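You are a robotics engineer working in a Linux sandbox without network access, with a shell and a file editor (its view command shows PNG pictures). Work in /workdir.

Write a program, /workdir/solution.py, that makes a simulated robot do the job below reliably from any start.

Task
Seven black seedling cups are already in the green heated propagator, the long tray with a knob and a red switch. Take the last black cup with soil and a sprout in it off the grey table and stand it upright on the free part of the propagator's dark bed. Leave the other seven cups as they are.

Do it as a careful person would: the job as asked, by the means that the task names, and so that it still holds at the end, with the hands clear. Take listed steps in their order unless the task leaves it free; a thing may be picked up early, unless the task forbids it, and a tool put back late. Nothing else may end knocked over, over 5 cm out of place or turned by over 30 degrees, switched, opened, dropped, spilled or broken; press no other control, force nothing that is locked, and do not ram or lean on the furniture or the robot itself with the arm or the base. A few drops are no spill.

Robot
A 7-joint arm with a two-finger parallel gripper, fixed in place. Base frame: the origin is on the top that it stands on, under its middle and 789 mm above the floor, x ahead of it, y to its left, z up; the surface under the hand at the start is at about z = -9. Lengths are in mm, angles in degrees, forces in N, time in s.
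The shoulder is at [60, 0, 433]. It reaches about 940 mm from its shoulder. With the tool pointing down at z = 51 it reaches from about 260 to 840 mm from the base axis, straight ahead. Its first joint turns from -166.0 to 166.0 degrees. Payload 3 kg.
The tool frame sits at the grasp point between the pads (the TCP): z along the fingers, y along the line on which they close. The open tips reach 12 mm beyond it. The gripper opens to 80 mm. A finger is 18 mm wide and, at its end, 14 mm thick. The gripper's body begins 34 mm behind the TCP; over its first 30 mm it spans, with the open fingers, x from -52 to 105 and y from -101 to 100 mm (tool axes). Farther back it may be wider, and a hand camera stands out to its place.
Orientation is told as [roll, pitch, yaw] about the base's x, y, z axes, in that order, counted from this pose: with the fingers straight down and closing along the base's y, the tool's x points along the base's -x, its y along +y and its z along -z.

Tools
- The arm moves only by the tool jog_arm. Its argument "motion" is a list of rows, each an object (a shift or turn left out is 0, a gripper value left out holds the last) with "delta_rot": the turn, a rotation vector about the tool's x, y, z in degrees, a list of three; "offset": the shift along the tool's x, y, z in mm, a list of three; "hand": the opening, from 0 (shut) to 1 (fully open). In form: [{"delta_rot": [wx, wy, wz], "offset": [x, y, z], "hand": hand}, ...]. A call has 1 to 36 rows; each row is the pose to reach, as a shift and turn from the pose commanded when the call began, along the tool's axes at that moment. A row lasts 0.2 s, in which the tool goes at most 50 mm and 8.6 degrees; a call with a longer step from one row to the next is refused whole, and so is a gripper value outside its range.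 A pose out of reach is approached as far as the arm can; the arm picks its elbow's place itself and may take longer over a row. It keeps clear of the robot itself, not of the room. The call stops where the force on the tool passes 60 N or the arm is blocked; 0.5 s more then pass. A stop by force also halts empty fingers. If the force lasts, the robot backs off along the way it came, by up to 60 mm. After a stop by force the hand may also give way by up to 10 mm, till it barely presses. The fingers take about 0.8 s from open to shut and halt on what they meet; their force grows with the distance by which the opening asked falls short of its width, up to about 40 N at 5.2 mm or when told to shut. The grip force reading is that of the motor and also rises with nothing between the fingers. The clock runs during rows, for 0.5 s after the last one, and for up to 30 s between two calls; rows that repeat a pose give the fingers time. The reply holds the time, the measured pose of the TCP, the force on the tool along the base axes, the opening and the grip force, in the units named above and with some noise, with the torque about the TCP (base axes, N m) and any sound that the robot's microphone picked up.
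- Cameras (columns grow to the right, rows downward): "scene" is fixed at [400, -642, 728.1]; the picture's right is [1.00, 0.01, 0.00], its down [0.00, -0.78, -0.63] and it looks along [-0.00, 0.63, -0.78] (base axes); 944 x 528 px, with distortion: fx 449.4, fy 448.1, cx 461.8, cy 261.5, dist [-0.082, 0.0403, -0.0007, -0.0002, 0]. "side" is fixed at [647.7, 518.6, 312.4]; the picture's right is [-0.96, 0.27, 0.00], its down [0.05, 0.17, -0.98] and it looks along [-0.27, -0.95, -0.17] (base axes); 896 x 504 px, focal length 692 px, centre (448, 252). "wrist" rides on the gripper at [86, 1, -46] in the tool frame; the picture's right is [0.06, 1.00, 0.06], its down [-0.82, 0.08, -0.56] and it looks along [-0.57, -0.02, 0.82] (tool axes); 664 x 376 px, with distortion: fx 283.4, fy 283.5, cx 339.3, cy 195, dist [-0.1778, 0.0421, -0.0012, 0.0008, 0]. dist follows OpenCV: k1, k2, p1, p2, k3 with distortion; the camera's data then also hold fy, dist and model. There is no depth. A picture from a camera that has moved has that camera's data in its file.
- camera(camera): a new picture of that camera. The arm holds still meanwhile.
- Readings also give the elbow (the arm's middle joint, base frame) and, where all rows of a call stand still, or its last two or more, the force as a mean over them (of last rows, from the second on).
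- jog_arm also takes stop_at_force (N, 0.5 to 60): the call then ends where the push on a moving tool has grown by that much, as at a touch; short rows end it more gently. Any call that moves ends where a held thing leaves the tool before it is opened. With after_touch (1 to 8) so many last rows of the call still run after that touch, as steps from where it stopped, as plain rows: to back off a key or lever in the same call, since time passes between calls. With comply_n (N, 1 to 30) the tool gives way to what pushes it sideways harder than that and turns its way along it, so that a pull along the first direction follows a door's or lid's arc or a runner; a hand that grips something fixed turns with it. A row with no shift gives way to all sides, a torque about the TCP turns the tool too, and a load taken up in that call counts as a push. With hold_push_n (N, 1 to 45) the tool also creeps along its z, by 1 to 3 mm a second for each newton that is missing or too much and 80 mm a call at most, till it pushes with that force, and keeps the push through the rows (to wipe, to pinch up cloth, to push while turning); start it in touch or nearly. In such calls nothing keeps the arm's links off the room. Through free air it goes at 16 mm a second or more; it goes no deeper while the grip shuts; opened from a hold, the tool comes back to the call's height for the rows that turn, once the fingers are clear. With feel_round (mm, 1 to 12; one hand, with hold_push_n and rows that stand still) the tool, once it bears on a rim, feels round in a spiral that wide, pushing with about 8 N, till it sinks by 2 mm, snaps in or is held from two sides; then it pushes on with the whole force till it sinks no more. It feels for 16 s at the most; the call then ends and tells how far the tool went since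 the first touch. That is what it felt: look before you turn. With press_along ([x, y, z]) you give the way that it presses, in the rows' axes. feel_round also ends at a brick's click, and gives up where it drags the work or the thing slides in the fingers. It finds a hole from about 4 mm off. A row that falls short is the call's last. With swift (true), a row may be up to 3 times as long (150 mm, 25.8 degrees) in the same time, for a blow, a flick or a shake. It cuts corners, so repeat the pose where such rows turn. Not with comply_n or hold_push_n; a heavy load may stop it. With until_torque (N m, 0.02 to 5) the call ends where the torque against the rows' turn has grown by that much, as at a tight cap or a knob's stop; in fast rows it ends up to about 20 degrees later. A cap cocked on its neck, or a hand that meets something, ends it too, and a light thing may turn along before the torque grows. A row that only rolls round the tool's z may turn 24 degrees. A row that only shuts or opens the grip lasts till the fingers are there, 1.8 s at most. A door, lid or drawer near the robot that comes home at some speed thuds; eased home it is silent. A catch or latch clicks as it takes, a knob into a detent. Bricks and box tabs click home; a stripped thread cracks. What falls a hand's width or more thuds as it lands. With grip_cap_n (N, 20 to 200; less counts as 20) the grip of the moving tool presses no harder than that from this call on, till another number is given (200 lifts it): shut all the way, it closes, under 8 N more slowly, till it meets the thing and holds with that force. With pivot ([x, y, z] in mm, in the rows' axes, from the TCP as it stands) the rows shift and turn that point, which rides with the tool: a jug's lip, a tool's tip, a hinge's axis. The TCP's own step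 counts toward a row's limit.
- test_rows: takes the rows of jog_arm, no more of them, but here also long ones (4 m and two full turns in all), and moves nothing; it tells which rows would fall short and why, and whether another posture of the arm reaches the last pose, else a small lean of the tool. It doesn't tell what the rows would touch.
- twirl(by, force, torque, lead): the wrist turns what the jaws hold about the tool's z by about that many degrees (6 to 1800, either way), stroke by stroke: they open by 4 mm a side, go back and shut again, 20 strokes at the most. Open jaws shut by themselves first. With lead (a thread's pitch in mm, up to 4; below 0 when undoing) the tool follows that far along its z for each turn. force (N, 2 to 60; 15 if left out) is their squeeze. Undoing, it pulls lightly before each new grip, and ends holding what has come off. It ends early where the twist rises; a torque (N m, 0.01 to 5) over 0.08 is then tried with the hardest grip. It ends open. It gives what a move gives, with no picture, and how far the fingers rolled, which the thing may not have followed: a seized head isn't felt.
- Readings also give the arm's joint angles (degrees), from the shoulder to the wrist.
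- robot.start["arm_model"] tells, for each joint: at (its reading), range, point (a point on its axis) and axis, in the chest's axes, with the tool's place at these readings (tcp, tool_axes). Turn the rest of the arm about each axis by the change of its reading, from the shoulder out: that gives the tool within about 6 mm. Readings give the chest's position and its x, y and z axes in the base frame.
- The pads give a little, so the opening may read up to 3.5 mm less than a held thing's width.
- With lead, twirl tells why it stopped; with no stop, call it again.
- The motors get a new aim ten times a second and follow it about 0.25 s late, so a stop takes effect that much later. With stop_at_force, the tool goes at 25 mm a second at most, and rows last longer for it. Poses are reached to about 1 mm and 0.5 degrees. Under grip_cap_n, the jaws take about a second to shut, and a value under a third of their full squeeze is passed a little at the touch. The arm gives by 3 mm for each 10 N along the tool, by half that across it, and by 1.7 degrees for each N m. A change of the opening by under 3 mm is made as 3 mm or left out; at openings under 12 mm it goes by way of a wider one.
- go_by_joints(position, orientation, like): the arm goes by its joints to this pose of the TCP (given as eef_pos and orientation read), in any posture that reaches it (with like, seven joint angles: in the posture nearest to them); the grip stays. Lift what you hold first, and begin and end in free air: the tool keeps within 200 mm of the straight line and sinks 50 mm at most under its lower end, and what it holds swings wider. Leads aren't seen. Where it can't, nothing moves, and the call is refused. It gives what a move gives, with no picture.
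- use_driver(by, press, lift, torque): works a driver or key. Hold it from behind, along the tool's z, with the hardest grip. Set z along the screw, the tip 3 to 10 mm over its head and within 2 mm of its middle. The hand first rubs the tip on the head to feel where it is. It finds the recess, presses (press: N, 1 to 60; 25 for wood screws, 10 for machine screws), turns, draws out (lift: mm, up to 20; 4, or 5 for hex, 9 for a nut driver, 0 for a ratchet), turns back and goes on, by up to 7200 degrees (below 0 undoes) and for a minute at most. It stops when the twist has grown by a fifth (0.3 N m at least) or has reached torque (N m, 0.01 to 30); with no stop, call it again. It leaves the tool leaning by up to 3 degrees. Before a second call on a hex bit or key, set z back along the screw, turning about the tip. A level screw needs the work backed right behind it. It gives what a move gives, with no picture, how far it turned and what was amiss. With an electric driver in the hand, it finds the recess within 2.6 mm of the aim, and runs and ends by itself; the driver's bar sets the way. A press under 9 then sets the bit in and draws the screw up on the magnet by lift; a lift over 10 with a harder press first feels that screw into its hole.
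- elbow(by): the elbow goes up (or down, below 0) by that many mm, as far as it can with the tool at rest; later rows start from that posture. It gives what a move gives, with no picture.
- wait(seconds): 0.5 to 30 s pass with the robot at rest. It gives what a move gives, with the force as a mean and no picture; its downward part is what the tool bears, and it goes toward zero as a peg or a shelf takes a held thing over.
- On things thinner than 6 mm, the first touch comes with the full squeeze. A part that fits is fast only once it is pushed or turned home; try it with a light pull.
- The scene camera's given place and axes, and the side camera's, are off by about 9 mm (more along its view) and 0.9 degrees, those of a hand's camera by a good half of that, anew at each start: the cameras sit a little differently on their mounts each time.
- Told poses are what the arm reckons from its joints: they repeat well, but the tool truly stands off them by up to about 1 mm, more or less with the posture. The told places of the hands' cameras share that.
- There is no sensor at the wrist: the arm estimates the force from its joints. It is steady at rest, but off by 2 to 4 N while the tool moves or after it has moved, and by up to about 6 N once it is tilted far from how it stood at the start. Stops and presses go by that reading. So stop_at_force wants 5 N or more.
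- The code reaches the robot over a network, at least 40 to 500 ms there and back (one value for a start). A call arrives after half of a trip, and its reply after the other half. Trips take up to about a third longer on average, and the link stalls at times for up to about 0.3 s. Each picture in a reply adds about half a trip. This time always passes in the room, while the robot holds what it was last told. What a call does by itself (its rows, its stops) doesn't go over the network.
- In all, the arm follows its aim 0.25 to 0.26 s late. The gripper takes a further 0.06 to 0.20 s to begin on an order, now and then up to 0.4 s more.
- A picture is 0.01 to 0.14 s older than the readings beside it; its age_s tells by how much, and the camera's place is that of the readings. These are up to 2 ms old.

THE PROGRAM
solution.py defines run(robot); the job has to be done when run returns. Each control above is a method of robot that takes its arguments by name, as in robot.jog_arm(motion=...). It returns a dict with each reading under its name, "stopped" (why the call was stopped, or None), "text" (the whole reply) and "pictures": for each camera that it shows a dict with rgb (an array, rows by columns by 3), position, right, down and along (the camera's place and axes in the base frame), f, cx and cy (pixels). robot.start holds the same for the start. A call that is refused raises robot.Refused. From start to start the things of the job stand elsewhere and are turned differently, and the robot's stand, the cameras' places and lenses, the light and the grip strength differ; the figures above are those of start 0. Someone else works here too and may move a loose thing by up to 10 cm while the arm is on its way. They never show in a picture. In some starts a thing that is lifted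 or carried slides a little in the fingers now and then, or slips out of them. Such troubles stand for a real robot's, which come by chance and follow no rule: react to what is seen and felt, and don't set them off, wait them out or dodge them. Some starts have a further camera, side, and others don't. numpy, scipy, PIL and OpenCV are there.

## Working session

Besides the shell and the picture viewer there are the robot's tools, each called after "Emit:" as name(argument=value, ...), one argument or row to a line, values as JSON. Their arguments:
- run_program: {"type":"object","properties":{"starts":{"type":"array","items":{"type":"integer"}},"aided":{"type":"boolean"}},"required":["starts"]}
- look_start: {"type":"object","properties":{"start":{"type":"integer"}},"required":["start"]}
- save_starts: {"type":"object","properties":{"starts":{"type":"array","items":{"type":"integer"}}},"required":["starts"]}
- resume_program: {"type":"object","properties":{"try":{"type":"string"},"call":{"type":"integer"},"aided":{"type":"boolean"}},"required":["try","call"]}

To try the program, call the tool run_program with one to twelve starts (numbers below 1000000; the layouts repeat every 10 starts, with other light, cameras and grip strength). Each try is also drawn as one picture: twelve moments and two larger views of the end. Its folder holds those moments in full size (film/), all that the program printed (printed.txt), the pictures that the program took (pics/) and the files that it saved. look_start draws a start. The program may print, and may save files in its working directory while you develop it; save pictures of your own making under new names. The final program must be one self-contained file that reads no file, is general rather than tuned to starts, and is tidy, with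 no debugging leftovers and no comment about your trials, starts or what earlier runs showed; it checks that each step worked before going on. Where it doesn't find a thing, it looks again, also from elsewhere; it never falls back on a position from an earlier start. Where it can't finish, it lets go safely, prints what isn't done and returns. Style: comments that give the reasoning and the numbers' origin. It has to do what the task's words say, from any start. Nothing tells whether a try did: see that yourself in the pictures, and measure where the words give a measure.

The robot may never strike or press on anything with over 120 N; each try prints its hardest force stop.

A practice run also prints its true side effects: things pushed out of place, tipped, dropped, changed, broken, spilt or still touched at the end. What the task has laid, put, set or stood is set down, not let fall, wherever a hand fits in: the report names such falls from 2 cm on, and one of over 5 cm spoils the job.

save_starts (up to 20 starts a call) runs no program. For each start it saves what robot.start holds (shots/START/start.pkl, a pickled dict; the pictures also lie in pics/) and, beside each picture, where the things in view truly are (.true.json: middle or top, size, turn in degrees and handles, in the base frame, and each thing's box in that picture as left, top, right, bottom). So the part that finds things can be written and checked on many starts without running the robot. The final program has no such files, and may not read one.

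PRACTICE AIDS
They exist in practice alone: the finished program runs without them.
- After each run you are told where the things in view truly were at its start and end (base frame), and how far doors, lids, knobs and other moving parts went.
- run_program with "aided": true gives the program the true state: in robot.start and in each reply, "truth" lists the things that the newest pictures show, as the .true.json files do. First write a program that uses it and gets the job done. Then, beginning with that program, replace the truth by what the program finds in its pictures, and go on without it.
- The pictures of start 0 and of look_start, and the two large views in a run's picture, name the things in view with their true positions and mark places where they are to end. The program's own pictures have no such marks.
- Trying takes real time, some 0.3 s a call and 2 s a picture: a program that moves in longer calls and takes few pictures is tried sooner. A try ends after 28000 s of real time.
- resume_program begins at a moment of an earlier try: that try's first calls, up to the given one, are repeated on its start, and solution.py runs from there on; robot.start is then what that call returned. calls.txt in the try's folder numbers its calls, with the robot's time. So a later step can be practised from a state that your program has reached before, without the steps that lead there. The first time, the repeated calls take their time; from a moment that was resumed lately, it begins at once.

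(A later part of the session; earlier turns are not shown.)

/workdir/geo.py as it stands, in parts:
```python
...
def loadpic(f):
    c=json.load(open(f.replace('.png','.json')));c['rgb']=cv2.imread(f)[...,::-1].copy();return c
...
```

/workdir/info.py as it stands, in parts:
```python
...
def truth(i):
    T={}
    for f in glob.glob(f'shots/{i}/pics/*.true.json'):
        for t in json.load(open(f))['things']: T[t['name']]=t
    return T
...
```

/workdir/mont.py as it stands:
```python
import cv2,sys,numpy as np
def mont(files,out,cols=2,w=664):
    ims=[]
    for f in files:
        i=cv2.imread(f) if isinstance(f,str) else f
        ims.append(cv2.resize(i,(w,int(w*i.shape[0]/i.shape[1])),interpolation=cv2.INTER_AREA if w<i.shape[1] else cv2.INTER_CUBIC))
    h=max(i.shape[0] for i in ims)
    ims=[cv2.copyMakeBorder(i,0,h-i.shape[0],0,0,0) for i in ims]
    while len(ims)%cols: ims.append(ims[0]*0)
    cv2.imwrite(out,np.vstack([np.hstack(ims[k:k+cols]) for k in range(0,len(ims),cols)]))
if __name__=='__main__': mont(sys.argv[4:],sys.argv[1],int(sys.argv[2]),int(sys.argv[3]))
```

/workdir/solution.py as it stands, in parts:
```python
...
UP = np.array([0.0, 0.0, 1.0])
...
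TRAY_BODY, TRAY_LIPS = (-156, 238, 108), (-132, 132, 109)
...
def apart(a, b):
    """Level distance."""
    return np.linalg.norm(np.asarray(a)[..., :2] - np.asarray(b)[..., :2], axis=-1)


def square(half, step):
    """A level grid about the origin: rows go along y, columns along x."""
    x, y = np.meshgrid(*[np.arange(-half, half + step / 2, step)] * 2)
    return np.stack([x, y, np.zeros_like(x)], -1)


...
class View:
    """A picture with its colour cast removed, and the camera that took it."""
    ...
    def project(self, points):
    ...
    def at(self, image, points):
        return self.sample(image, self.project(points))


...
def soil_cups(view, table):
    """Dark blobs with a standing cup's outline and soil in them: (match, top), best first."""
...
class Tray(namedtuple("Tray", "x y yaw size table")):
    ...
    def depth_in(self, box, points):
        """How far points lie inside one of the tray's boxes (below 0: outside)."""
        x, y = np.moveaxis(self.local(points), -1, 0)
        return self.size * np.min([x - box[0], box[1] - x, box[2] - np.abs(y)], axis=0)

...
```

Emit:
run_program(
  starts=[10,21,112,113,114,115,116,119],
)

```text
start 10: the program ran to its end; ended at 73 s after 32 calls; force stops 0; side effects: none; picture: runs/012_start10/film.png
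truly, at the start (base frame, mm): dark sprout seedling cup middle [19.0, -311.0, 5.0], turned -16.0 degrees; propagator bed top [605.0, -358.0, 13.0], turned 175.0 degrees; thermostat dial middle [407.0, -328.0, 48.0], turned to 0.0 degrees (shut 0.0, open 270.0); desk fan vanes middle [429.0, -676.0, 182.0], turned to 0.0 degrees (shut 0.0, open 180.0); lab beaker middle [275.0, -621.0, 38.0], turned -92.0 degrees; propagator switch middle [413.0, -265.0, 44.0], turned to -12.0 degrees (shut -12.0, open 12.0); seed packet middle [145.0, -347.0, -5.0], its own corners [[203.0, -320.0, -7.0], [126.0, -284.0, -7.0], [88.0, -373.0, -4.0], [160.0, -414.0, -3.0]], 100% lying open; radish drawer middle [137.0, -693.0, 84.0], slid to 0.0 (shut 0.0, open 83.0); lettuce drawer middle [55.0, -641.0, 84.0], slid to 0.0 (shut 0.0, open 83.0); cabbage drawer middle [220.0, -745.0, 84.0], slid to 0.0 (shut 0.0, open 83.0); seed chest middle [135.0, -696.0, 59.0], turned 148.0 degrees; desk fan speed dial middle [426.0, -667.0, 38.0], turned to 0.0 degrees (shut 0.0, open 120.0); desk fan middle [450.0, -724.0, 134.0], turned -157.0 degrees; leek drawer middle [137.0, -693.0, 19.0], slid to 0.0 (shut 0.0, open 83.0); basil drawer middle [55.0, -641.0, 19.0], slid to 0.0 (shut 0.0, open 83.0); heated propagator middle [566.0, -354.0, 18.0], turned 175.0 degrees
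truly, at the end (base frame, mm): dark sprout seedling cup middle [531.0, -337.0, 27.0], turned 16.0 degrees; propagator bed top [605.0, -358.0, 13.0], turned 175.0 degrees; thermostat dial middle [407.0, -328.0, 48.0], turned to 0.0 degrees (shut 0.0, open 270.0); propagator switch middle [413.0, -265.0, 44.0], turned to -12.0 degrees (shut -12.0, open 12.0); heated propagator middle [566.0, -354.0, 18.0], turned 175.0 degrees; seedling cup middle [615.0, -359.0, 27.0], turned 175.0 degrees; seedling cup middle [576.0, -410.0, 27.0], turned 175.0 degrees; seedling cup middle [650.0, -307.0, 27.0], turned 175.0 degrees; seedling cup middle [640.0, -416.0, 27.0], turned 175.0 degrees; seedling cup middle [680.0, -364.0, 27.0], turned 175.0 degrees; seedling cup middle [715.0, -312.0, 27.0], turned 175.0 degrees; seedling cup middle [705.0, -422.0, 27.0], turned 175.0 degrees; desk fan vanes middle [429.0, -676.0, 182.0], turned to 0.0 degrees (shut 0.0, open 180.0); grow lamp switch middle [907.0, -490.0, 277.0], turned to -12.0 degrees (shut -12.0, open 12.0)
truly, parts that move: thermostat dial turns from 0 (shut) to 270 (open) degrees: 0 at the start, 0 to 0 on the way, 0 at the end; desk fan vanes turns from 0 (shut) to 180 (open) degrees: 0 at the start, 0 to 0 on the way, 0 at the end; propagator switch turns from -12 (shut) to 12 (open) degrees: -12 at the start, -12 to -12 on the way, -12 at the end; radish drawer slides from 0 (shut) to 83 (open) mm: 0 at the start, 0 to 0 on the way, 0 at the end; lettuce drawer slides from 0 (shut) to 83 (open) mm: 0 at the start, 0 to 0 on the way, 0 at the end; cabbage drawer slides from 0 (shut) to 83 (open) mm: 0 at the start, 0 to 0 on the way, 0 at the end; desk fan speed dial turns from 0 (shut) to 120 (open) degrees: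 0 at the start, 0 to 0 on the way, 0 at the end; leek drawer slides from 0 (shut) to 83 (open) mm: 0 at the start, 0 to 0 on the way, 0 at the end
cup [  19.2 -311.3   21.8] 1.001 tray [606.72, -358.47, 174.98, 1.01, -7.21] 30 1356
58.1 13.1 [-81.  39. -11. 149.  -6.  12. -16.]
over [ 0.7 -0.2 -0.2] 58.1 13.1
down False -0.0 581 [ 76. -14.]
end 8 [[ 530. -337.   44.]]
The cup stands on the propagator's bed.

start 21: the program ran to its end; ended at 89 s after 43 calls; force stops 0; side effects: none; picture: runs/012_start21/film.png
truly, at the start (base frame, mm): dark sprout seedling cup middle [308.0, 202.0, 11.0], turned -124.0 degrees; propagator bed top [99.0, -625.0, 19.0], turned 86.0 degrees; lab beaker middle [297.0, 9.0, 44.0], turned 107.0 degrees; jar lid middle [264.0, -234.0, 91.0], turned -109.0 degrees; bean seed jar middle [264.0, -234.0, 46.0], turned -109.0 degrees
truly, at the end (base frame, mm): dark sprout seedling cup middle [119.0, -540.0, 33.0], turned 53.0 degrees; propagator bed top [99.0, -625.0, 19.0], turned 86.0 degrees; thermostat dial middle [125.0, -426.0, 54.0], turned to 0.0 degrees (shut 0.0, open 270.0); propagator switch middle [188.0, -431.0, 50.0], turned to -12.0 degrees (shut -12.0, open 12.0); seedling cup middle [46.0, -596.0, 33.0], turned 86.0 degrees; heated propagator middle [102.0, -585.0, 24.0], turned 86.0 degrees; seedling cup middle [99.0, -635.0, 33.0], turned 86.0 degrees; seedling cup middle [42.0, -661.0, 33.0], turned 86.0 degrees; seedling cup middle [152.0, -669.0, 33.0], turned 86.0 degrees; desk fan vanes middle [-222.0, -455.0, 188.0], turned to 0.0 degrees (shut 0.0, open 180.0); seedling cup middle [94.0, -700.0, 33.0], turned 86.0 degrees; seedling cup middle [37.0, -726.0, 33.0], turned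 86.0 degrees; seedling cup middle [147.0, -734.0, 33.0], turned 86.0 degrees; jar lid middle [264.0, -234.0, 91.0], turned -109.0 degrees; desk fan speed dial middle [-213.0, -451.0, 44.0], turned to 0.0 degrees (shut 0.0, open 120.0); bean seed jar middle [264.0, -234.0, 46.0], turned -109.0 degrees
truly, parts that move: thermostat dial turns from 0 (shut) to 270 (open) degrees: 0 at the start, 0 to 0 on the way, 0 at the end; propagator switch turns from -12 (shut) to 12 (open) degrees: -12 at the start, -12 to -12 on the way, -12 at the end; desk fan vanes turns from 0 (shut) to 180 (open) degrees: 0 at the start, 0 to 0 on the way, 0 at the end; desk fan speed dial turns from 0 (shut) to 120 (open) degrees: 0 at the start, 0 to 0 on the way, 0 at the end; cabbage drawer slides from 0 (shut) to 83 (open) mm: 0 at the start, 0 to 0 on the way, 0 at the end; radish drawer slides from 0 (shut) to 83 (open) mm: 0 at the start, 0 to 0 on the way, 0 at the end; kale drawer slides from 0 (shut) to 83 (open) mm: 0 at the start, 0 to 0 on the way, 0 at the end; leek drawer slides from 0 (shut) to 83 (open) mm: 0 at the start, 0 to 0 on the way, 0 at the end
cup [307.1 201.8  27. ] 0.986 tray [99.01, -626.29, 86.33, 1.0, -1.59] 45 1565
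58.3 16.9 [ 46.  38.  -7. 147. -44.  14.   0.]
over [ 0.4  1.5 -0.4] 58.3 16.5
down False -1.0 541 [ 88. -14.]
end 8 [[ 120. -539.   49.]]
The cup stands on the propagator's bed.

start 112: the program ran to its end; ended at 71 s after 33 calls; force stops 0; side effects: none; picture: runs/012_start112/film.png
truly, at the start (base frame, mm): dark sprout seedling cup middle [306.0, 119.0, 12.0], turned 74.0 degrees; propagator bed top [780.0, 514.0, 20.0], turned -128.0 degrees; propagator switch middle [598.0, 404.0, 51.0], turned to -12.0 degrees (shut -12.0, open 12.0); thermostat dial middle [647.0, 365.0, 55.0], turned to 0.0 degrees (shut 0.0, open 270.0); seed packet middle [519.0, 135.0, 2.0], its own corners [[528.0, 199.0, 0.0], [457.0, 154.0, 0.0], [510.0, 74.0, 3.0], [584.0, 111.0, 4.0]], 100% lying open; jar lid middle [705.0, 118.0, 92.0], turned 51.0 degrees
truly, at the end (base frame, mm): dark sprout seedling cup middle [718.0, 455.0, 34.0], turned -96.0 degrees; propagator bed top [780.0, 514.0, 20.0], turned -128.0 degrees; thermostat dial middle [647.0, 365.0, 55.0], turned to 0.0 degrees (shut 0.0, open 270.0); propagator switch middle [598.0, 404.0, 51.0], turned to -12.0 degrees (shut -12.0, open 12.0); heated propagator middle [756.0, 483.0, 25.0], turned -128.0 degrees; seedling cup middle [808.0, 460.0, 34.0], turned -128.0 degrees; seedling cup middle [787.0, 522.0, 34.0], turned -128.0 degrees; seedling cup middle [762.0, 580.0, 34.0], turned -128.0 degrees; seedling cup middle [848.0, 511.0, 34.0], turned -128.0 degrees; seedling cup middle [827.0, 573.0, 34.0], turned -128.0 degrees; jar lid middle [705.0, 118.0, 92.0], turned 51.0 degrees; seedling cup middle [802.0, 631.0, 34.0], turned -128.0 degrees; desk fan vanes middle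 [950.0, 193.0, 189.0], turned to 0.0 degrees (shut 0.0, open 180.0); seedling cup middle [889.0, 563.0, 34.0], turned -128.0 degrees; bean seed jar middle [705.0, 118.0, 47.0], turned 51.0 degrees
truly, parts that move: propagator switch turns from -12 (shut) to 12 (open) degrees: -12 at the start, -12 to -12 on the way, -12 at the end; thermostat dial turns from 0 (shut) to 270 (open) degrees: 0 at the start, 0 to 0 on the way, 0 at the end; desk fan vanes turns from 0 (shut) to 180 (open) degrees: 0 at the start, 0 to 0 on the way, 0 at the end; propagator pointer turns from -125 (shut) to 125 (open) degrees: 0 at the start, 0 to 0 on the way, 0 at the end; tweezer arm turns from 0 (shut) to 8 (open) degrees: -0 at the start, -0 to -0 on the way, -0 at the end; desk fan speed dial turns from 0 (shut) to 120 (open) degrees: 0 at the start, 0 to 0 on the way, 0 at the end
cup [305.7 119.1  25.4] 1.006 tray [781.06, 517.11, 231.88, 1.01, -3.74] 0 1614
58.1 16.5 [ 34.  37.  -4. 152.  14.  16. -10.]
over [-0.4 -2.4 -0.1] 58.1 16.3
down False -0.3 801 [ 84. -12.]
end 8 [[717. 456.  48.]]
The cup stands on the propagator's bed.

start 113: the program ran to its end; ended at 64 s after 33 calls; force stops 0; side effects: none; picture: runs/012_start113/film.png
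truly, at the start (base frame, mm): dark sprout seedling cup middle [391.0, 231.0, 9.0], turned -76.0 degrees; propagator bed top [810.0, 544.0, 17.0], turned -130.0 degrees; seed packet middle [537.0, 173.0, -1.0], its own corners [[548.0, 237.0, -3.0], [475.0, 194.0, -3.0], [526.0, 112.0, 0.0], [601.0, 147.0, 1.0]], 100% lying open; propagator switch middle [624.0, 439.0, 48.0], turned to -12.0 degrees (shut -12.0, open 12.0); pen pot middle [481.0, 11.0, 42.0], turned -103.0 degrees; thermostat dial middle [672.0, 399.0, 52.0], turned to 0.0 degrees (shut 0.0, open 270.0)
truly, at the end (base frame, mm): dark sprout seedling cup middle [750.0, 486.0, 31.0], turned 104.0 degrees; propagator bed top [810.0, 544.0, 17.0], turned -130.0 degrees; thermostat dial middle [672.0, 399.0, 52.0], turned to 0.0 degrees (shut 0.0, open 270.0); propagator switch middle [624.0, 439.0, 48.0], turned to -12.0 degrees (shut -12.0, open 12.0); heated propagator middle [784.0, 514.0, 22.0], turned -130.0 degrees; seedling cup middle [836.0, 490.0, 31.0], turned -130.0 degrees; seedling cup middle [816.0, 552.0, 31.0], turned -130.0 degrees; seedling cup middle [794.0, 610.0, 31.0], turned -130.0 degrees; jar lid middle [755.0, 138.0, 89.0], turned -101.0 degrees; seedling cup middle [878.0, 539.0, 31.0], turned -130.0 degrees; seedling cup middle [858.0, 602.0, 31.0], turned -130.0 degrees; jar lid middle [669.0, 747.0, 89.0], turned -179.0 degrees; desk fan vanes middle [970.0, 218.0, 186.0], turned to 0.0 degrees (shut 0.0, open 180.0); seedling cup middle [835.0, 660.0, 31.0], turned -130.0 degrees; pea seed jar middle [755.0, 138.0, 44.0], turned -101.0 degrees; seedling cup middle [920.0, 589.0, 31.0], turned -130.0 degrees
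truly, parts that move: propagator switch turns from -12 (shut) to 12 (open) degrees: -12 at the start, -12 to -12 on the way, -12 at the end; thermostat dial turns from 0 (shut) to 270 (open) degrees: 0 at the start, 0 to 0 on the way, 0 at the end; desk fan vanes turns from 0 (shut) to 180 (open) degrees: 0 at the start, 0 to 0 on the way, 0 at the end; propagator pointer turns from -125 (shut) to 125 (open) degrees: 0 at the start, 0 to 0 on the way, 0 at the end; desk fan speed dial turns from 0 (shut) to 120 (open) degrees: 0 at the start, 0 to 0 on the way, 0 at the end
cup [391.5 229.6  23.7] 1.0 tray [811.18, 543.74, 229.99, 1.0, -5.31] 0 219
58.1 15.0 [ 42.  44.  -6. 127.   8.  38.  -6.]
over [ 0.2 -1.6 -0.7] 58.0 14.0
down False -0.2 842 [ 84. -10.]
end 8 [[750. 485.  46.]]
The cup stands on the propagator's bed.

start 114: the program ran to its end; ended at 81 s after 36 calls; force stops 0; side effects: none; picture: runs/012_start114/film.png
truly, at the start (base frame, mm): dark sprout seedling cup middle [97.0, -315.0, 12.0], turned -8.0 degrees; propagator bed top [196.0, 471.0, 20.0], turned -87.0 degrees; lettuce drawer middle [653.0, -3.0, 91.0], slid to 0.0 (shut 0.0, open 83.0); radish drawer middle [647.0, 94.0, 91.0], slid to 0.0 (shut 0.0, open 83.0); seed chest middle [651.0, 94.0, 66.0], turned -87.0 degrees; basil drawer middle [653.0, -3.0, 26.0], slid to 0.0 (shut 0.0, open 83.0); pen pot middle [656.0, -141.0, 49.0], turned -134.0 degrees; cabbage drawer middle [642.0, 192.0, 91.0], slid to 0.0 (shut 0.0, open 83.0); leek drawer middle [647.0, 94.0, 26.0], slid to 0.0 (shut 0.0, open 83.0); damp paper round middle [556.0, -181.0, 2.0], its own corners [[528.0, -156.0, 2.0], [531.0, -209.0, 2.0], [584.0, -206.0, 2.0], [581.0, -153.0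, 2.0]], 100% lying open; petri dish middle [556.0, -181.0, 5.0], turned -87.0 degrees; desk fan vanes middle [536.0, 341.0, 188.0], turned to 0.0 degrees (shut 0.0, open 180.0); kale drawer middle [642.0, 192.0, 26.0], slid to 0.0 (shut 0.0, open 83.0); seed packet middle [250.0, 14.0, 1.0], its own corners [[215.0, 67.0, -1.0], [191.0, -14.0, 0.0], [283.0, -39.0, 3.0], [315.0, 38.0, 3.0]], 100% lying open; sprouts plant label middle [528.0, -313.0, -2.0], turned -89.0 degrees; kale plant label middle [555.0, -317.0, -2.0], turned -88.0 degrees
truly, at the end (base frame, mm): dark sprout seedling cup middle [188.0, 392.0, 34.0], turned 147.0 degrees; propagator bed top [196.0, 471.0, 20.0], turned -87.0 degrees; seedling cup middle [195.0, 481.0, 34.0], turned -87.0 degrees; seedling cup middle [252.0, 449.0, 34.0], turned -87.0 degrees; thermostat dial middle [194.0, 271.0, 55.0], turned to 0.0 degrees (shut 0.0, open 270.0); heated propagator middle [198.0, 431.0, 25.0], turned -87.0 degrees; seedling cup middle [139.0, 508.0, 34.0], turned -87.0 degrees; propagator switch middle [132.0, 267.0, 51.0], turned to -12.0 degrees (shut -12.0, open 12.0); seedling cup middle [249.0, 514.0, 34.0], turned -87.0 degrees; seedling cup middle [192.0, 546.0, 34.0], turned -87.0 degrees; seedling cup middle [135.0, 573.0, 34.0], turned -87.0 degrees; seedling cup middle [245.0, 579.0, 34.0], turned -87.0 degrees; desk fan vanes middle [536.0, 341.0, 188.0], turned to 0.0 degrees (shut 0.0, open 180.0); grow lamp switch middle [284.0, 789.0, 284.0], turned to -12.0 degrees (shut -12.0, open 12.0); heated propagator plug middle [113.0, 805.0, 168.0], turned 3.0 degrees; desk fan speed dial middle [527.0, 336.0, 45.0], turned to 0.0 degrees (shut 0.0, open 120.0)
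truly, parts that move: lettuce drawer slides from 0 (shut) to 83 (open) mm: 0 at the start, 0 to 0 on the way, 0 at the end; radish drawer slides from 0 (shut) to 83 (open) mm: 0 at the start, 0 to 0 on the way, 0 at the end; basil drawer slides from 0 (shut) to 83 (open) mm: 0 at the start, 0 to 0 on the way, 0 at the end; cabbage drawer slides from 0 (shut) to 83 (open) mm: 0 at the start, 0 to 0 on the way, 0 at the end; leek drawer slides from 0 (shut) to 83 (open) mm: 0 at the start, 0 to 0 on the way, 0 at the end; desk fan vanes turns from 0 (shut) to 180 (open) degrees: 0 at the start, 0 to 0 on the way, 0 at the end; kale drawer slides from 0 (shut) to 83 (open) mm: 0 at the start, 0 to 0 on the way, 0 at the end; thermostat dial turns from 0 (shut) to 270 (open) degrees: 0 at the start, 0 to 0 on the way, 0 at the end
cup [  97.3 -314.3   26.3] 0.988 tray [195.59, 473.14, 273.23, 1.0, -2.35] 0 1148
58.3 18.3 [-83.  37.  -0. 148.   0.  14.  -0.]
over [ 0.6 -1.3 -0.3] 58.3 18.7
down False -0.4 412 [ 80. -12.]
end 8 [[188. 393.  49.]]
The cup stands on the propagator's bed.

start 115: the program ran to its end; ended at 65 s after 33 calls; force stops 0; side effects: none; picture: runs/012_start115/film.png
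truly, at the start (base frame, mm): dark sprout seedling cup middle [393.0, 223.0, 13.0], turned 12.0 degrees; propagator bed top [832.0, 522.0, 20.0], turned -132.0 degrees; seed packet middle [546.0, 160.0, 2.0], its own corners [[560.0, 223.0, 0.0], [485.0, 183.0, 0.0], [533.0, 100.0, 4.0], [609.0, 132.0, 4.0]], 100% lying open; lettuce drawer middle [761.0, -82.0, 92.0], slid to 0.0 (shut 0.0, open 83.0); lab beaker middle [737.0, 130.0, 46.0], turned 89.0 degrees; basil drawer middle [761.0, -82.0, 27.0], slid to 0.0 (shut 0.0, open 83.0); radish drawer middle [848.0, -38.0, 92.0], slid to 0.0 (shut 0.0, open 83.0); damp paper round middle [625.0, -194.0, 3.0], its own corners [[623.0, -156.0, 3.0], [587.0, -196.0, 3.0], [627.0, -231.0, 3.0], [663.0, -192.0, 3.0]], 100% lying open; petri dish middle [625.0, -194.0, 5.0], turned -132.0 degrees; seed chest middle [850.0, -41.0, 67.0], turned -153.0 degrees; leek drawer middle [848.0, -38.0, 27.0], slid to 0.0 (shut 0.0, open 83.0); tweezer arm middle [390.0, -209.0, 3.0], turned to -0.0 degrees (shut 0.0, open 8.0); damp paper towel middle [302.0, -123.0, -1.0], its own corners [[296.0, -44.0, -1.0], [221.0, -148.0, -1.0], [306.0, -204.0, -1.0], [382.0, -98.0, -1.0]], 100% lying open; sprouts plant label middle [512.0, -267.0, -1.0], turned -134.0 degrees; tweezers middle [380.0, -218.0, 3.0], turned 93.0 degrees; cabbage drawer middle [935.0, 6.0, 92.0], slid to 0.0 (shut 0.0, open 83.0)
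truly, at the end (base frame, mm): dark sprout seedling cup middle [765.0, 466.0, 35.0], turned -153.0 degrees; propagator bed top [832.0, 522.0, 20.0], turned -132.0 degrees; thermostat dial middle [689.0, 381.0, 55.0], turned to 0.0 degrees (shut 0.0, open 270.0); propagator switch middle [642.0, 423.0, 52.0], turned to -12.0 degrees (shut -12.0, open 12.0); heated propagator middle [805.0, 492.0, 25.0], turned -132.0 degrees; seedling cup middle [856.0, 466.0, 35.0], turned -132.0 degrees; seedling cup middle [839.0, 529.0, 35.0], turned -132.0 degrees; seedling cup middle [818.0, 588.0, 35.0], turned -132.0 degrees; jar lid middle [580.0, 697.0, 92.0], turned -95.0 degrees; seedling cup middle [900.0, 515.0, 35.0], turned -132.0 degrees; desk fan vanes middle [980.0, 190.0, 189.0], turned to 0.0 degrees (shut 0.0, open 180.0); seedling cup middle [882.0, 577.0, 35.0], turned -132.0 degrees; lab beaker middle [737.0, 130.0, 46.0], turned 89.0 degrees; seedling cup middle [861.0, 636.0, 35.0], turned -132.0 degrees; bean seed jar middle [580.0, 697.0, 47.0], turned -95.0 degrees; seedling cup middle [943.0, 563.0, 35.0], turned -132.0 degrees
truly, parts that move: lettuce drawer slides from 0 (shut) to 83 (open) mm: 0 at the start, 0 to 0 on the way, 0 at the end; basil drawer slides from 0 (shut) to 83 (open) mm: 0 at the start, 0 to 0 on the way, 0 at the end; radish drawer slides from 0 (shut) to 83 (open) mm: 0 at the start, 0 to 0 on the way, 0 at the end; leek drawer slides from 0 (shut) to 83 (open) mm: 0 at the start, 0 to 0 on the way, 0 at the end; tweezer arm turns from 0 (shut) to 8 (open) degrees: -0 at the start, -0 to -0 on the way, -0 at the end; cabbage drawer slides from 0 (shut) to 83 (open) mm: 0 at the start, 0 to 0 on the way, 0 at the end; thermostat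 dial turns from 0 (shut) to 270 (open) degrees: 0 at the start, 0 to 0 on the way, 0 at the end; propagator switch turns from -12 (shut) to 12 (open) degrees: -12 at the start, -12 to -12 on the way, -12 at the end
cup [392.9 222.8  25.3] 0.985 tray [831.98, 523.16, 228.41, 1.0, -3.2] -15 263
58.1 12.8 [ 24.  43.   6. 128.   2.  37.  10.]
over [ 1.1 -1.5 -0.5] 58.1 12.9
down False -0.1 846 [ 86. -14.]
end 8 [[764. 466.  48.]]
The cup stands on the propagator's bed.

start 116: the program ran to its end; ended at 73 s after 34 calls; force stops 0; side effects: none; picture: runs/012_start116/film.png
truly, at the start (base frame, mm): dark sprout seedling cup middle [331.0, 150.0, 11.0], turned 26.0 degrees; propagator bed top [856.0, 477.0, 18.0], turned -135.0 degrees; tweezer arm middle [445.0, -220.0, 1.0], turned to -0.0 degrees (shut 0.0, open 8.0); damp paper round middle [614.0, -227.0, 0.0], its own corners [[614.0, -190.0, 0.0], [577.0, -227.0, 0.0], [614.0, -265.0, 0.0], [652.0, -227.0, 0.0]], 100% lying open; tweezers middle [440.0, -232.0, 1.0], turned 121.0 degrees; petri dish middle [614.0, -227.0, 3.0], turned -135.0 degrees; seed packet middle [553.0, 130.0, 0.0], its own corners [[570.0, 192.0, -2.0], [493.0, 156.0, -2.0], [537.0, 70.0, 2.0], [615.0, 99.0, 2.0]], 100% lying open; sprouts plant label middle [498.0, -295.0, -3.0], turned -137.0 degrees; lettuce drawer middle [811.0, -180.0, 90.0], slid to 0.0 (shut 0.0, open 83.0); damp paper towel middle [296.0, -140.0, -3.0], its own corners [[293.0, -62.0, -4.0], [213.0, -162.0, -3.0], [295.0, -222.0, -3.0], [377.0, -120.0, -4.0]], 100% lying open; kale plant label middle [513.0, -318.0, -3.0], turned -136.0 degrees; pen pot middle [714.0, -298.0, 42.0], turned -135.0 degrees; leek plant label middle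 [528.0, -341.0, -3.0], turned -135.0 degrees; basil drawer middle [811.0, -180.0, 25.0], slid to 0.0 (shut 0.0, open 83.0); dibber middle [517.0, -402.0, 4.0], turned -65.0 degrees; radish drawer middle [880.0, -110.0, 90.0], slid to 0.0 (shut 0.0, open 83.0)
truly, at the end (base frame, mm): dark sprout seedling cup middle [788.0, 426.0, 33.0], turned -122.0 degrees; propagator bed top [856.0, 477.0, 18.0], turned -135.0 degrees; thermostat dial middle [707.0, 344.0, 53.0], turned to 0.0 degrees (shut 0.0, open 270.0); propagator switch middle [662.0, 388.0, 50.0], turned to -12.0 degrees (shut -12.0, open 12.0); heated propagator middle [828.0, 449.0, 23.0], turned -135.0 degrees; seedling cup middle [877.0, 421.0, 33.0], turned -135.0 degrees; seedling cup middle [863.0, 484.0, 33.0], turned -135.0 degrees; seedling cup middle [845.0, 544.0, 33.0], turned -135.0 degrees; seedling cup middle [923.0, 467.0, 33.0], turned -135.0 degrees; seedling cup middle [909.0, 530.0, 33.0], turned -135.0 degrees; desk fan vanes middle [988.0, 138.0, 187.0], turned to 0.0 degrees (shut 0.0, open 180.0); seedling cup middle [891.0, 590.0, 33.0], turned -135.0 degrees; seedling cup middle [969.0, 513.0, 33.0], turned -135.0 degrees; seed packet middle [553.0, 130.0, 0.0], its own corners [[570.0, 192.0, -2.0], [493.0, 156.0, -2.0], [537.0, 70.0, 2.0], [615.0, 99.0, 2.0]], 100% lying open
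truly, parts that move: tweezer arm turns from 0 (shut) to 8 (open) degrees: -0 at the start, -0 to -0 on the way, -0 at the end; lettuce drawer slides from 0 (shut) to 83 (open) mm: 0 at the start, 0 to 0 on the way, 0 at the end; basil drawer slides from 0 (shut) to 83 (open) mm: 0 at the start, 0 to 0 on the way, 0 at the end; radish drawer slides from 0 (shut) to 83 (open) mm: 0 at the start, 0 to 0 on the way, 0 at the end; thermostat dial turns from 0 (shut) to 270 (open) degrees: 0 at the start, 0 to 0 on the way, 0 at the end; propagator switch turns from -12 (shut) to 12 (open) degrees: -12 at the start, -12 to -12 on the way, -12 at the end; desk fan vanes turns from 0 (shut) to 180 (open) degrees: 0 at the start, 0 to 0 on the way, 0 at the end; propagator pointer turns from -125 (shut) to 125 (open) degrees: 0 at the start, 0 to 0 on the way, 0 at the end
cup [330.8 148.9  22.6] 1.003 tray [856.7, 480.64, 225.64, 1.01, -6.49] -30 808
57.7 16.2 [ 34.  39.  -4. 143.  38.  28.  -7.]
over [-0.4 -3.  -0.7] 57.7 15.6
down False 0.7 843 [ 84. -12.]
end 8 [[787. 427.  45.]]
The cup stands on the propagator's bed.

start 119: the program ran to its end; ended at 81 s after 34 calls; force stops 0; side effects: none; picture: runs/012_start119/film.png
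truly, at the start (base frame, mm): dark sprout seedling cup middle [477.0, 36.0, 8.0], turned -155.0 degrees; propagator bed top [831.0, 481.0, 16.0], turned -134.0 degrees; seed packet middle [534.0, 129.0, -3.0], its own corners [[550.0, 191.0, -5.0], [474.0, 153.0, -4.0], [519.0, 69.0, -1.0], [596.0, 98.0, -1.0]], 100% lying open; thermostat dial middle [684.0, 345.0, 51.0], turned to 0.0 degrees (shut 0.0, open 270.0); propagator switch middle [638.0, 389.0, 47.0], turned to -12.0 degrees (shut -12.0, open 12.0); lettuce drawer middle [798.0, -176.0, 87.0], slid to 0.0 (shut 0.0, open 83.0); radish drawer middle [865.0, -106.0, 87.0], slid to 0.0 (shut 0.0, open 83.0)
truly, at the end (base frame, mm): dark sprout seedling cup middle [767.0, 425.0, 30.0], turned 51.0 degrees; propagator bed top [831.0, 481.0, 16.0], turned -134.0 degrees; thermostat dial middle [684.0, 345.0, 51.0], turned to 0.0 degrees (shut 0.0, open 270.0); propagator switch middle [638.0, 389.0, 47.0], turned to -12.0 degrees (shut -12.0, open 12.0); heated propagator middle [803.0, 453.0, 21.0], turned -134.0 degrees; seedling cup middle [853.0, 425.0, 30.0], turned -134.0 degrees; seedling cup middle [838.0, 488.0, 30.0], turned -134.0 degrees; seedling cup middle [819.0, 548.0, 30.0], turned -134.0 degrees; seedling cup middle [898.0, 472.0, 30.0], turned -134.0 degrees; seedling cup middle [883.0, 535.0, 30.0], turned -134.0 degrees; desk fan vanes middle [969.0, 145.0, 184.0], turned to 0.0 degrees (shut 0.0, open 180.0); seedling cup middle [864.0, 595.0, 30.0], turned -134.0 degrees; seedling cup middle [943.0, 519.0, 30.0], turned -134.0 degrees; seed packet middle [534.0, 129.0, -3.0], its own corners [[550.0, 191.0, -5.0], [474.0, 153.0, -4.0], [519.0, 69.0, -1.0], [596.0, 98.0, -1.0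]], 100% lying open
truly, parts that move: thermostat dial turns from 0 (shut) to 270 (open) degrees: 0 at the start, 0 to 0 on the way, 0 at the end; propagator switch turns from -12 (shut) to 12 (open) degrees: -12 at the start, -12 to -12 on the way, -12 at the end; lettuce drawer slides from 0 (shut) to 83 (open) mm: 0 at the start, 0 to 0 on the way, 0 at the end; radish drawer slides from 0 (shut) to 83 (open) mm: 0 at the start, 0 to 0 on the way, 0 at the end; desk fan vanes turns from 0 (shut) to 180 (open) degrees: 0 at the start, 0 to 0 on the way, 0 at the end; desk fan speed dial turns from 0 (shut) to 120 (open) degrees: 0 at the start, 0 to 0 on the way, 0 at the end; basil drawer slides from 0 (shut) to 83 (open) mm: 0 at the start, 0 to 0 on the way, 0 at the end; leek drawer slides from 0 (shut) to 83 (open) mm: 0 at the start, 0 to 0 on the way, 0 at the end
cup [477.   36.9  23.9] 0.997 tray [830.97, 482.21, 226.45, 1.0, -4.97] 0 0
59.0 10.3 [  8.  44.  -3. 125.   4.  38.  -2.]
over [-0.9 -0.8 -0.3] 59.0 10.2
down False -0.3 824 [84. -8.]
end 8 [[766. 425.  46.]]
The cup stands on the propagator's bed.
```

```bash
cd /workdir && cp solution.py v2.py && cat > held.py <<'E'
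import sys,glob,cv2,numpy as np
from mont import mont
ims=[]
for r in sys.argv[1:]:
    f=sorted(glob.glob(f'{r}/pics/*wrist.png'))[-2]
    im=(255*(cv2.imread(f)/255.)**0.55).astype(np.uint8)[150:,170:500].copy()
    cv2.putText(im,r.split('start')[1],(5,25),0,0.9,(0,0,255),2);ims.append(im)
mont(ims,'/tmp/m.png',6,260)
E
python3 held.py runs/012_* runs/008_start104 runs/008_start109 runs/008_start108 runs/011_start107
```

```text
(no output)
```

View /tmp/m.png

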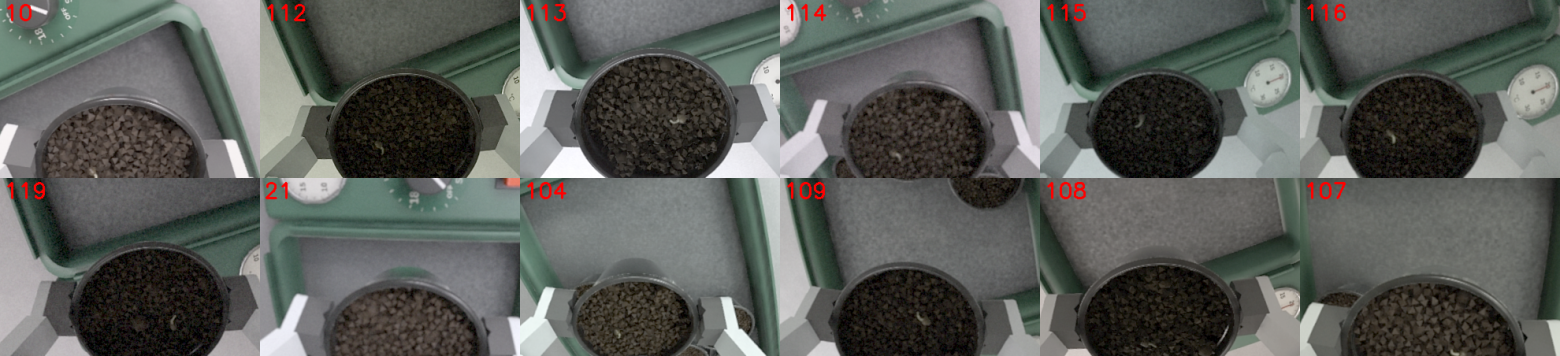

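```bash
cd /workdir && cat > t9.py <<'E'
import solution as S
from solution import *;from info import *;from geo import loadpic
import glob
S.holds_soil=lambda v,t:True
rows={}
for r in sorted(glob.glob('runs/00[78]_*')+glob.glob('runs/012_*')):
    i=int(r.split('start')[1]);T=truth(i%10);c=T['dark sprout seedling cup']['centre'];b=T['propagator bed'];t=Tray(*b['top'][:2],b['yaw']%360,1,b['top'][2]-22)
    for f in sorted(glob.glob(r+'/pics/*.png'))[:-2]:
        v=View(loadpic(f));cam=f.split('_')[-1][:-4]
        for m,p in S.soil_cups(v,t.table):
            if t.depth_in(TRAY_BODY,p)>-15: continue
            if cam=='wrist' and v.project(p)[1]>240 and abs(v.project(p)[0]-340)>70: continue
            g=p-3*UP+square(13,1);br=np.nanmean(v.at(v.brown,g));gr=v.at(v.grey,g)
            d=np.linalg.norm(p-v.position)
            rows.setdefault((cam if cam!='wrist' else 'near' if d<280 else 'far',bool(apart(p,c)<45)),[]).append((br,m,np.nanmean(gr),i))
for k in sorted(rows):
    a=np.array(rows[k]);a=a[np.isfinite(a[:,0])];print(k,len(a),'brown',np.percentile(a[:,0],[0,5,50,90,95,100]).round(3),'match',np.percentile(a[:,1],[0,5,50,100]).round(2),'grey',np.percentile(a[:,2],[0,50,100]).round())
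    if not k[1]: print('   ',[(round(x[0],2),round(x[1],2),int(x[3])) for x in a.tolist() if x[0]>0.05][:20])
E
python3 t9.py 2>&1 | grep -v Warn
```

```text
('far', False) 74 brown [-0.009 -0.004  0.04   0.283  0.3    0.319] match [0.65 0.68 0.79 0.95] grey [ 4. 29. 96.]
    [(0.25, 0.69, 0), (0.24, 0.8, 3), (0.22, 0.71, 3), (0.16, 0.69, 101), (0.25, 0.71, 102), (0.31, 0.74, 104), (0.32, 0.81, 104), (0.28, 0.77, 105), (0.28, 0.8, 105), (0.27, 0.72, 105), (0.29, 0.84, 106), (0.21, 0.7, 107), (0.23, 0.73, 108), (0.25, 0.72, 109), (0.05, 0.78, 109), (0.27, 0.8, 109), (0.06, 0.71, 112), (0.29, 0.7, 112), (0.25, 0.79, 113), (0.24, 0.73, 113)]
('far', True) 49 brown [0.08  0.097 0.122 0.148 0.158 0.18 ] match [0.66 0.76 0.89 0.94] grey [15. 27. 38.]
('near', False) 3 brown [0.006 0.006 0.007 0.008 0.008 0.008] match [0.7  0.7  0.75 0.76] grey [11. 13. 92.]
    []
('near', True) 48 brown [0.088 0.099 0.126 0.151 0.157 0.168] match [0.79 0.83 0.9  0.95] grey [ 9. 27. 39.]
('scene', False) 62 brown [-0.016 -0.015  0.023  0.266  0.287  0.297] match [0.65 0.66 0.76 0.92] grey [  4.  21. 107.]
    [(0.25, 0.83, 3), (0.25, 0.83, 3), (0.26, 0.71, 102), (0.26, 0.75, 102), (0.22, 0.71, 105), (0.2, 0.66, 106), (0.2, 0.67, 106), (0.25, 0.84, 108), (0.12, 0.71, 108), (0.25, 0.85, 108), (0.12, 0.71, 108), (0.28, 0.76, 109), (0.25, 0.65, 112), (0.27, 0.83, 114), (0.27, 0.83, 114), (0.29, 0.74, 115), (0.29, 0.75, 115), (0.25, 0.7, 116), (0.22, 0.67, 116), (0.22, 0.69, 116)]
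('scene', True) 34 brown [0.048 0.061 0.112 0.138 0.15  0.153] match [0.73 0.77 0.86 0.93] grey [17. 32. 47.]
('side', False) 13 brown [-0.004 -0.003  0.084  0.204  0.21   0.217] match [0.65 0.65 0.71 0.82] grey [39. 43. 98.]
    [(0.11, 0.68, 3), (0.2, 0.82, 107), (0.2, 0.82, 107), (0.11, 0.65, 107), (0.08, 0.69, 114), (0.08, 0.7, 114), (0.22, 0.76, 116)]
('side', True) 30 brown [0.021 0.029 0.082 0.111 0.117 0.128] match [0.74 0.75 0.8  0.89] grey [19. 34. 54.]
```

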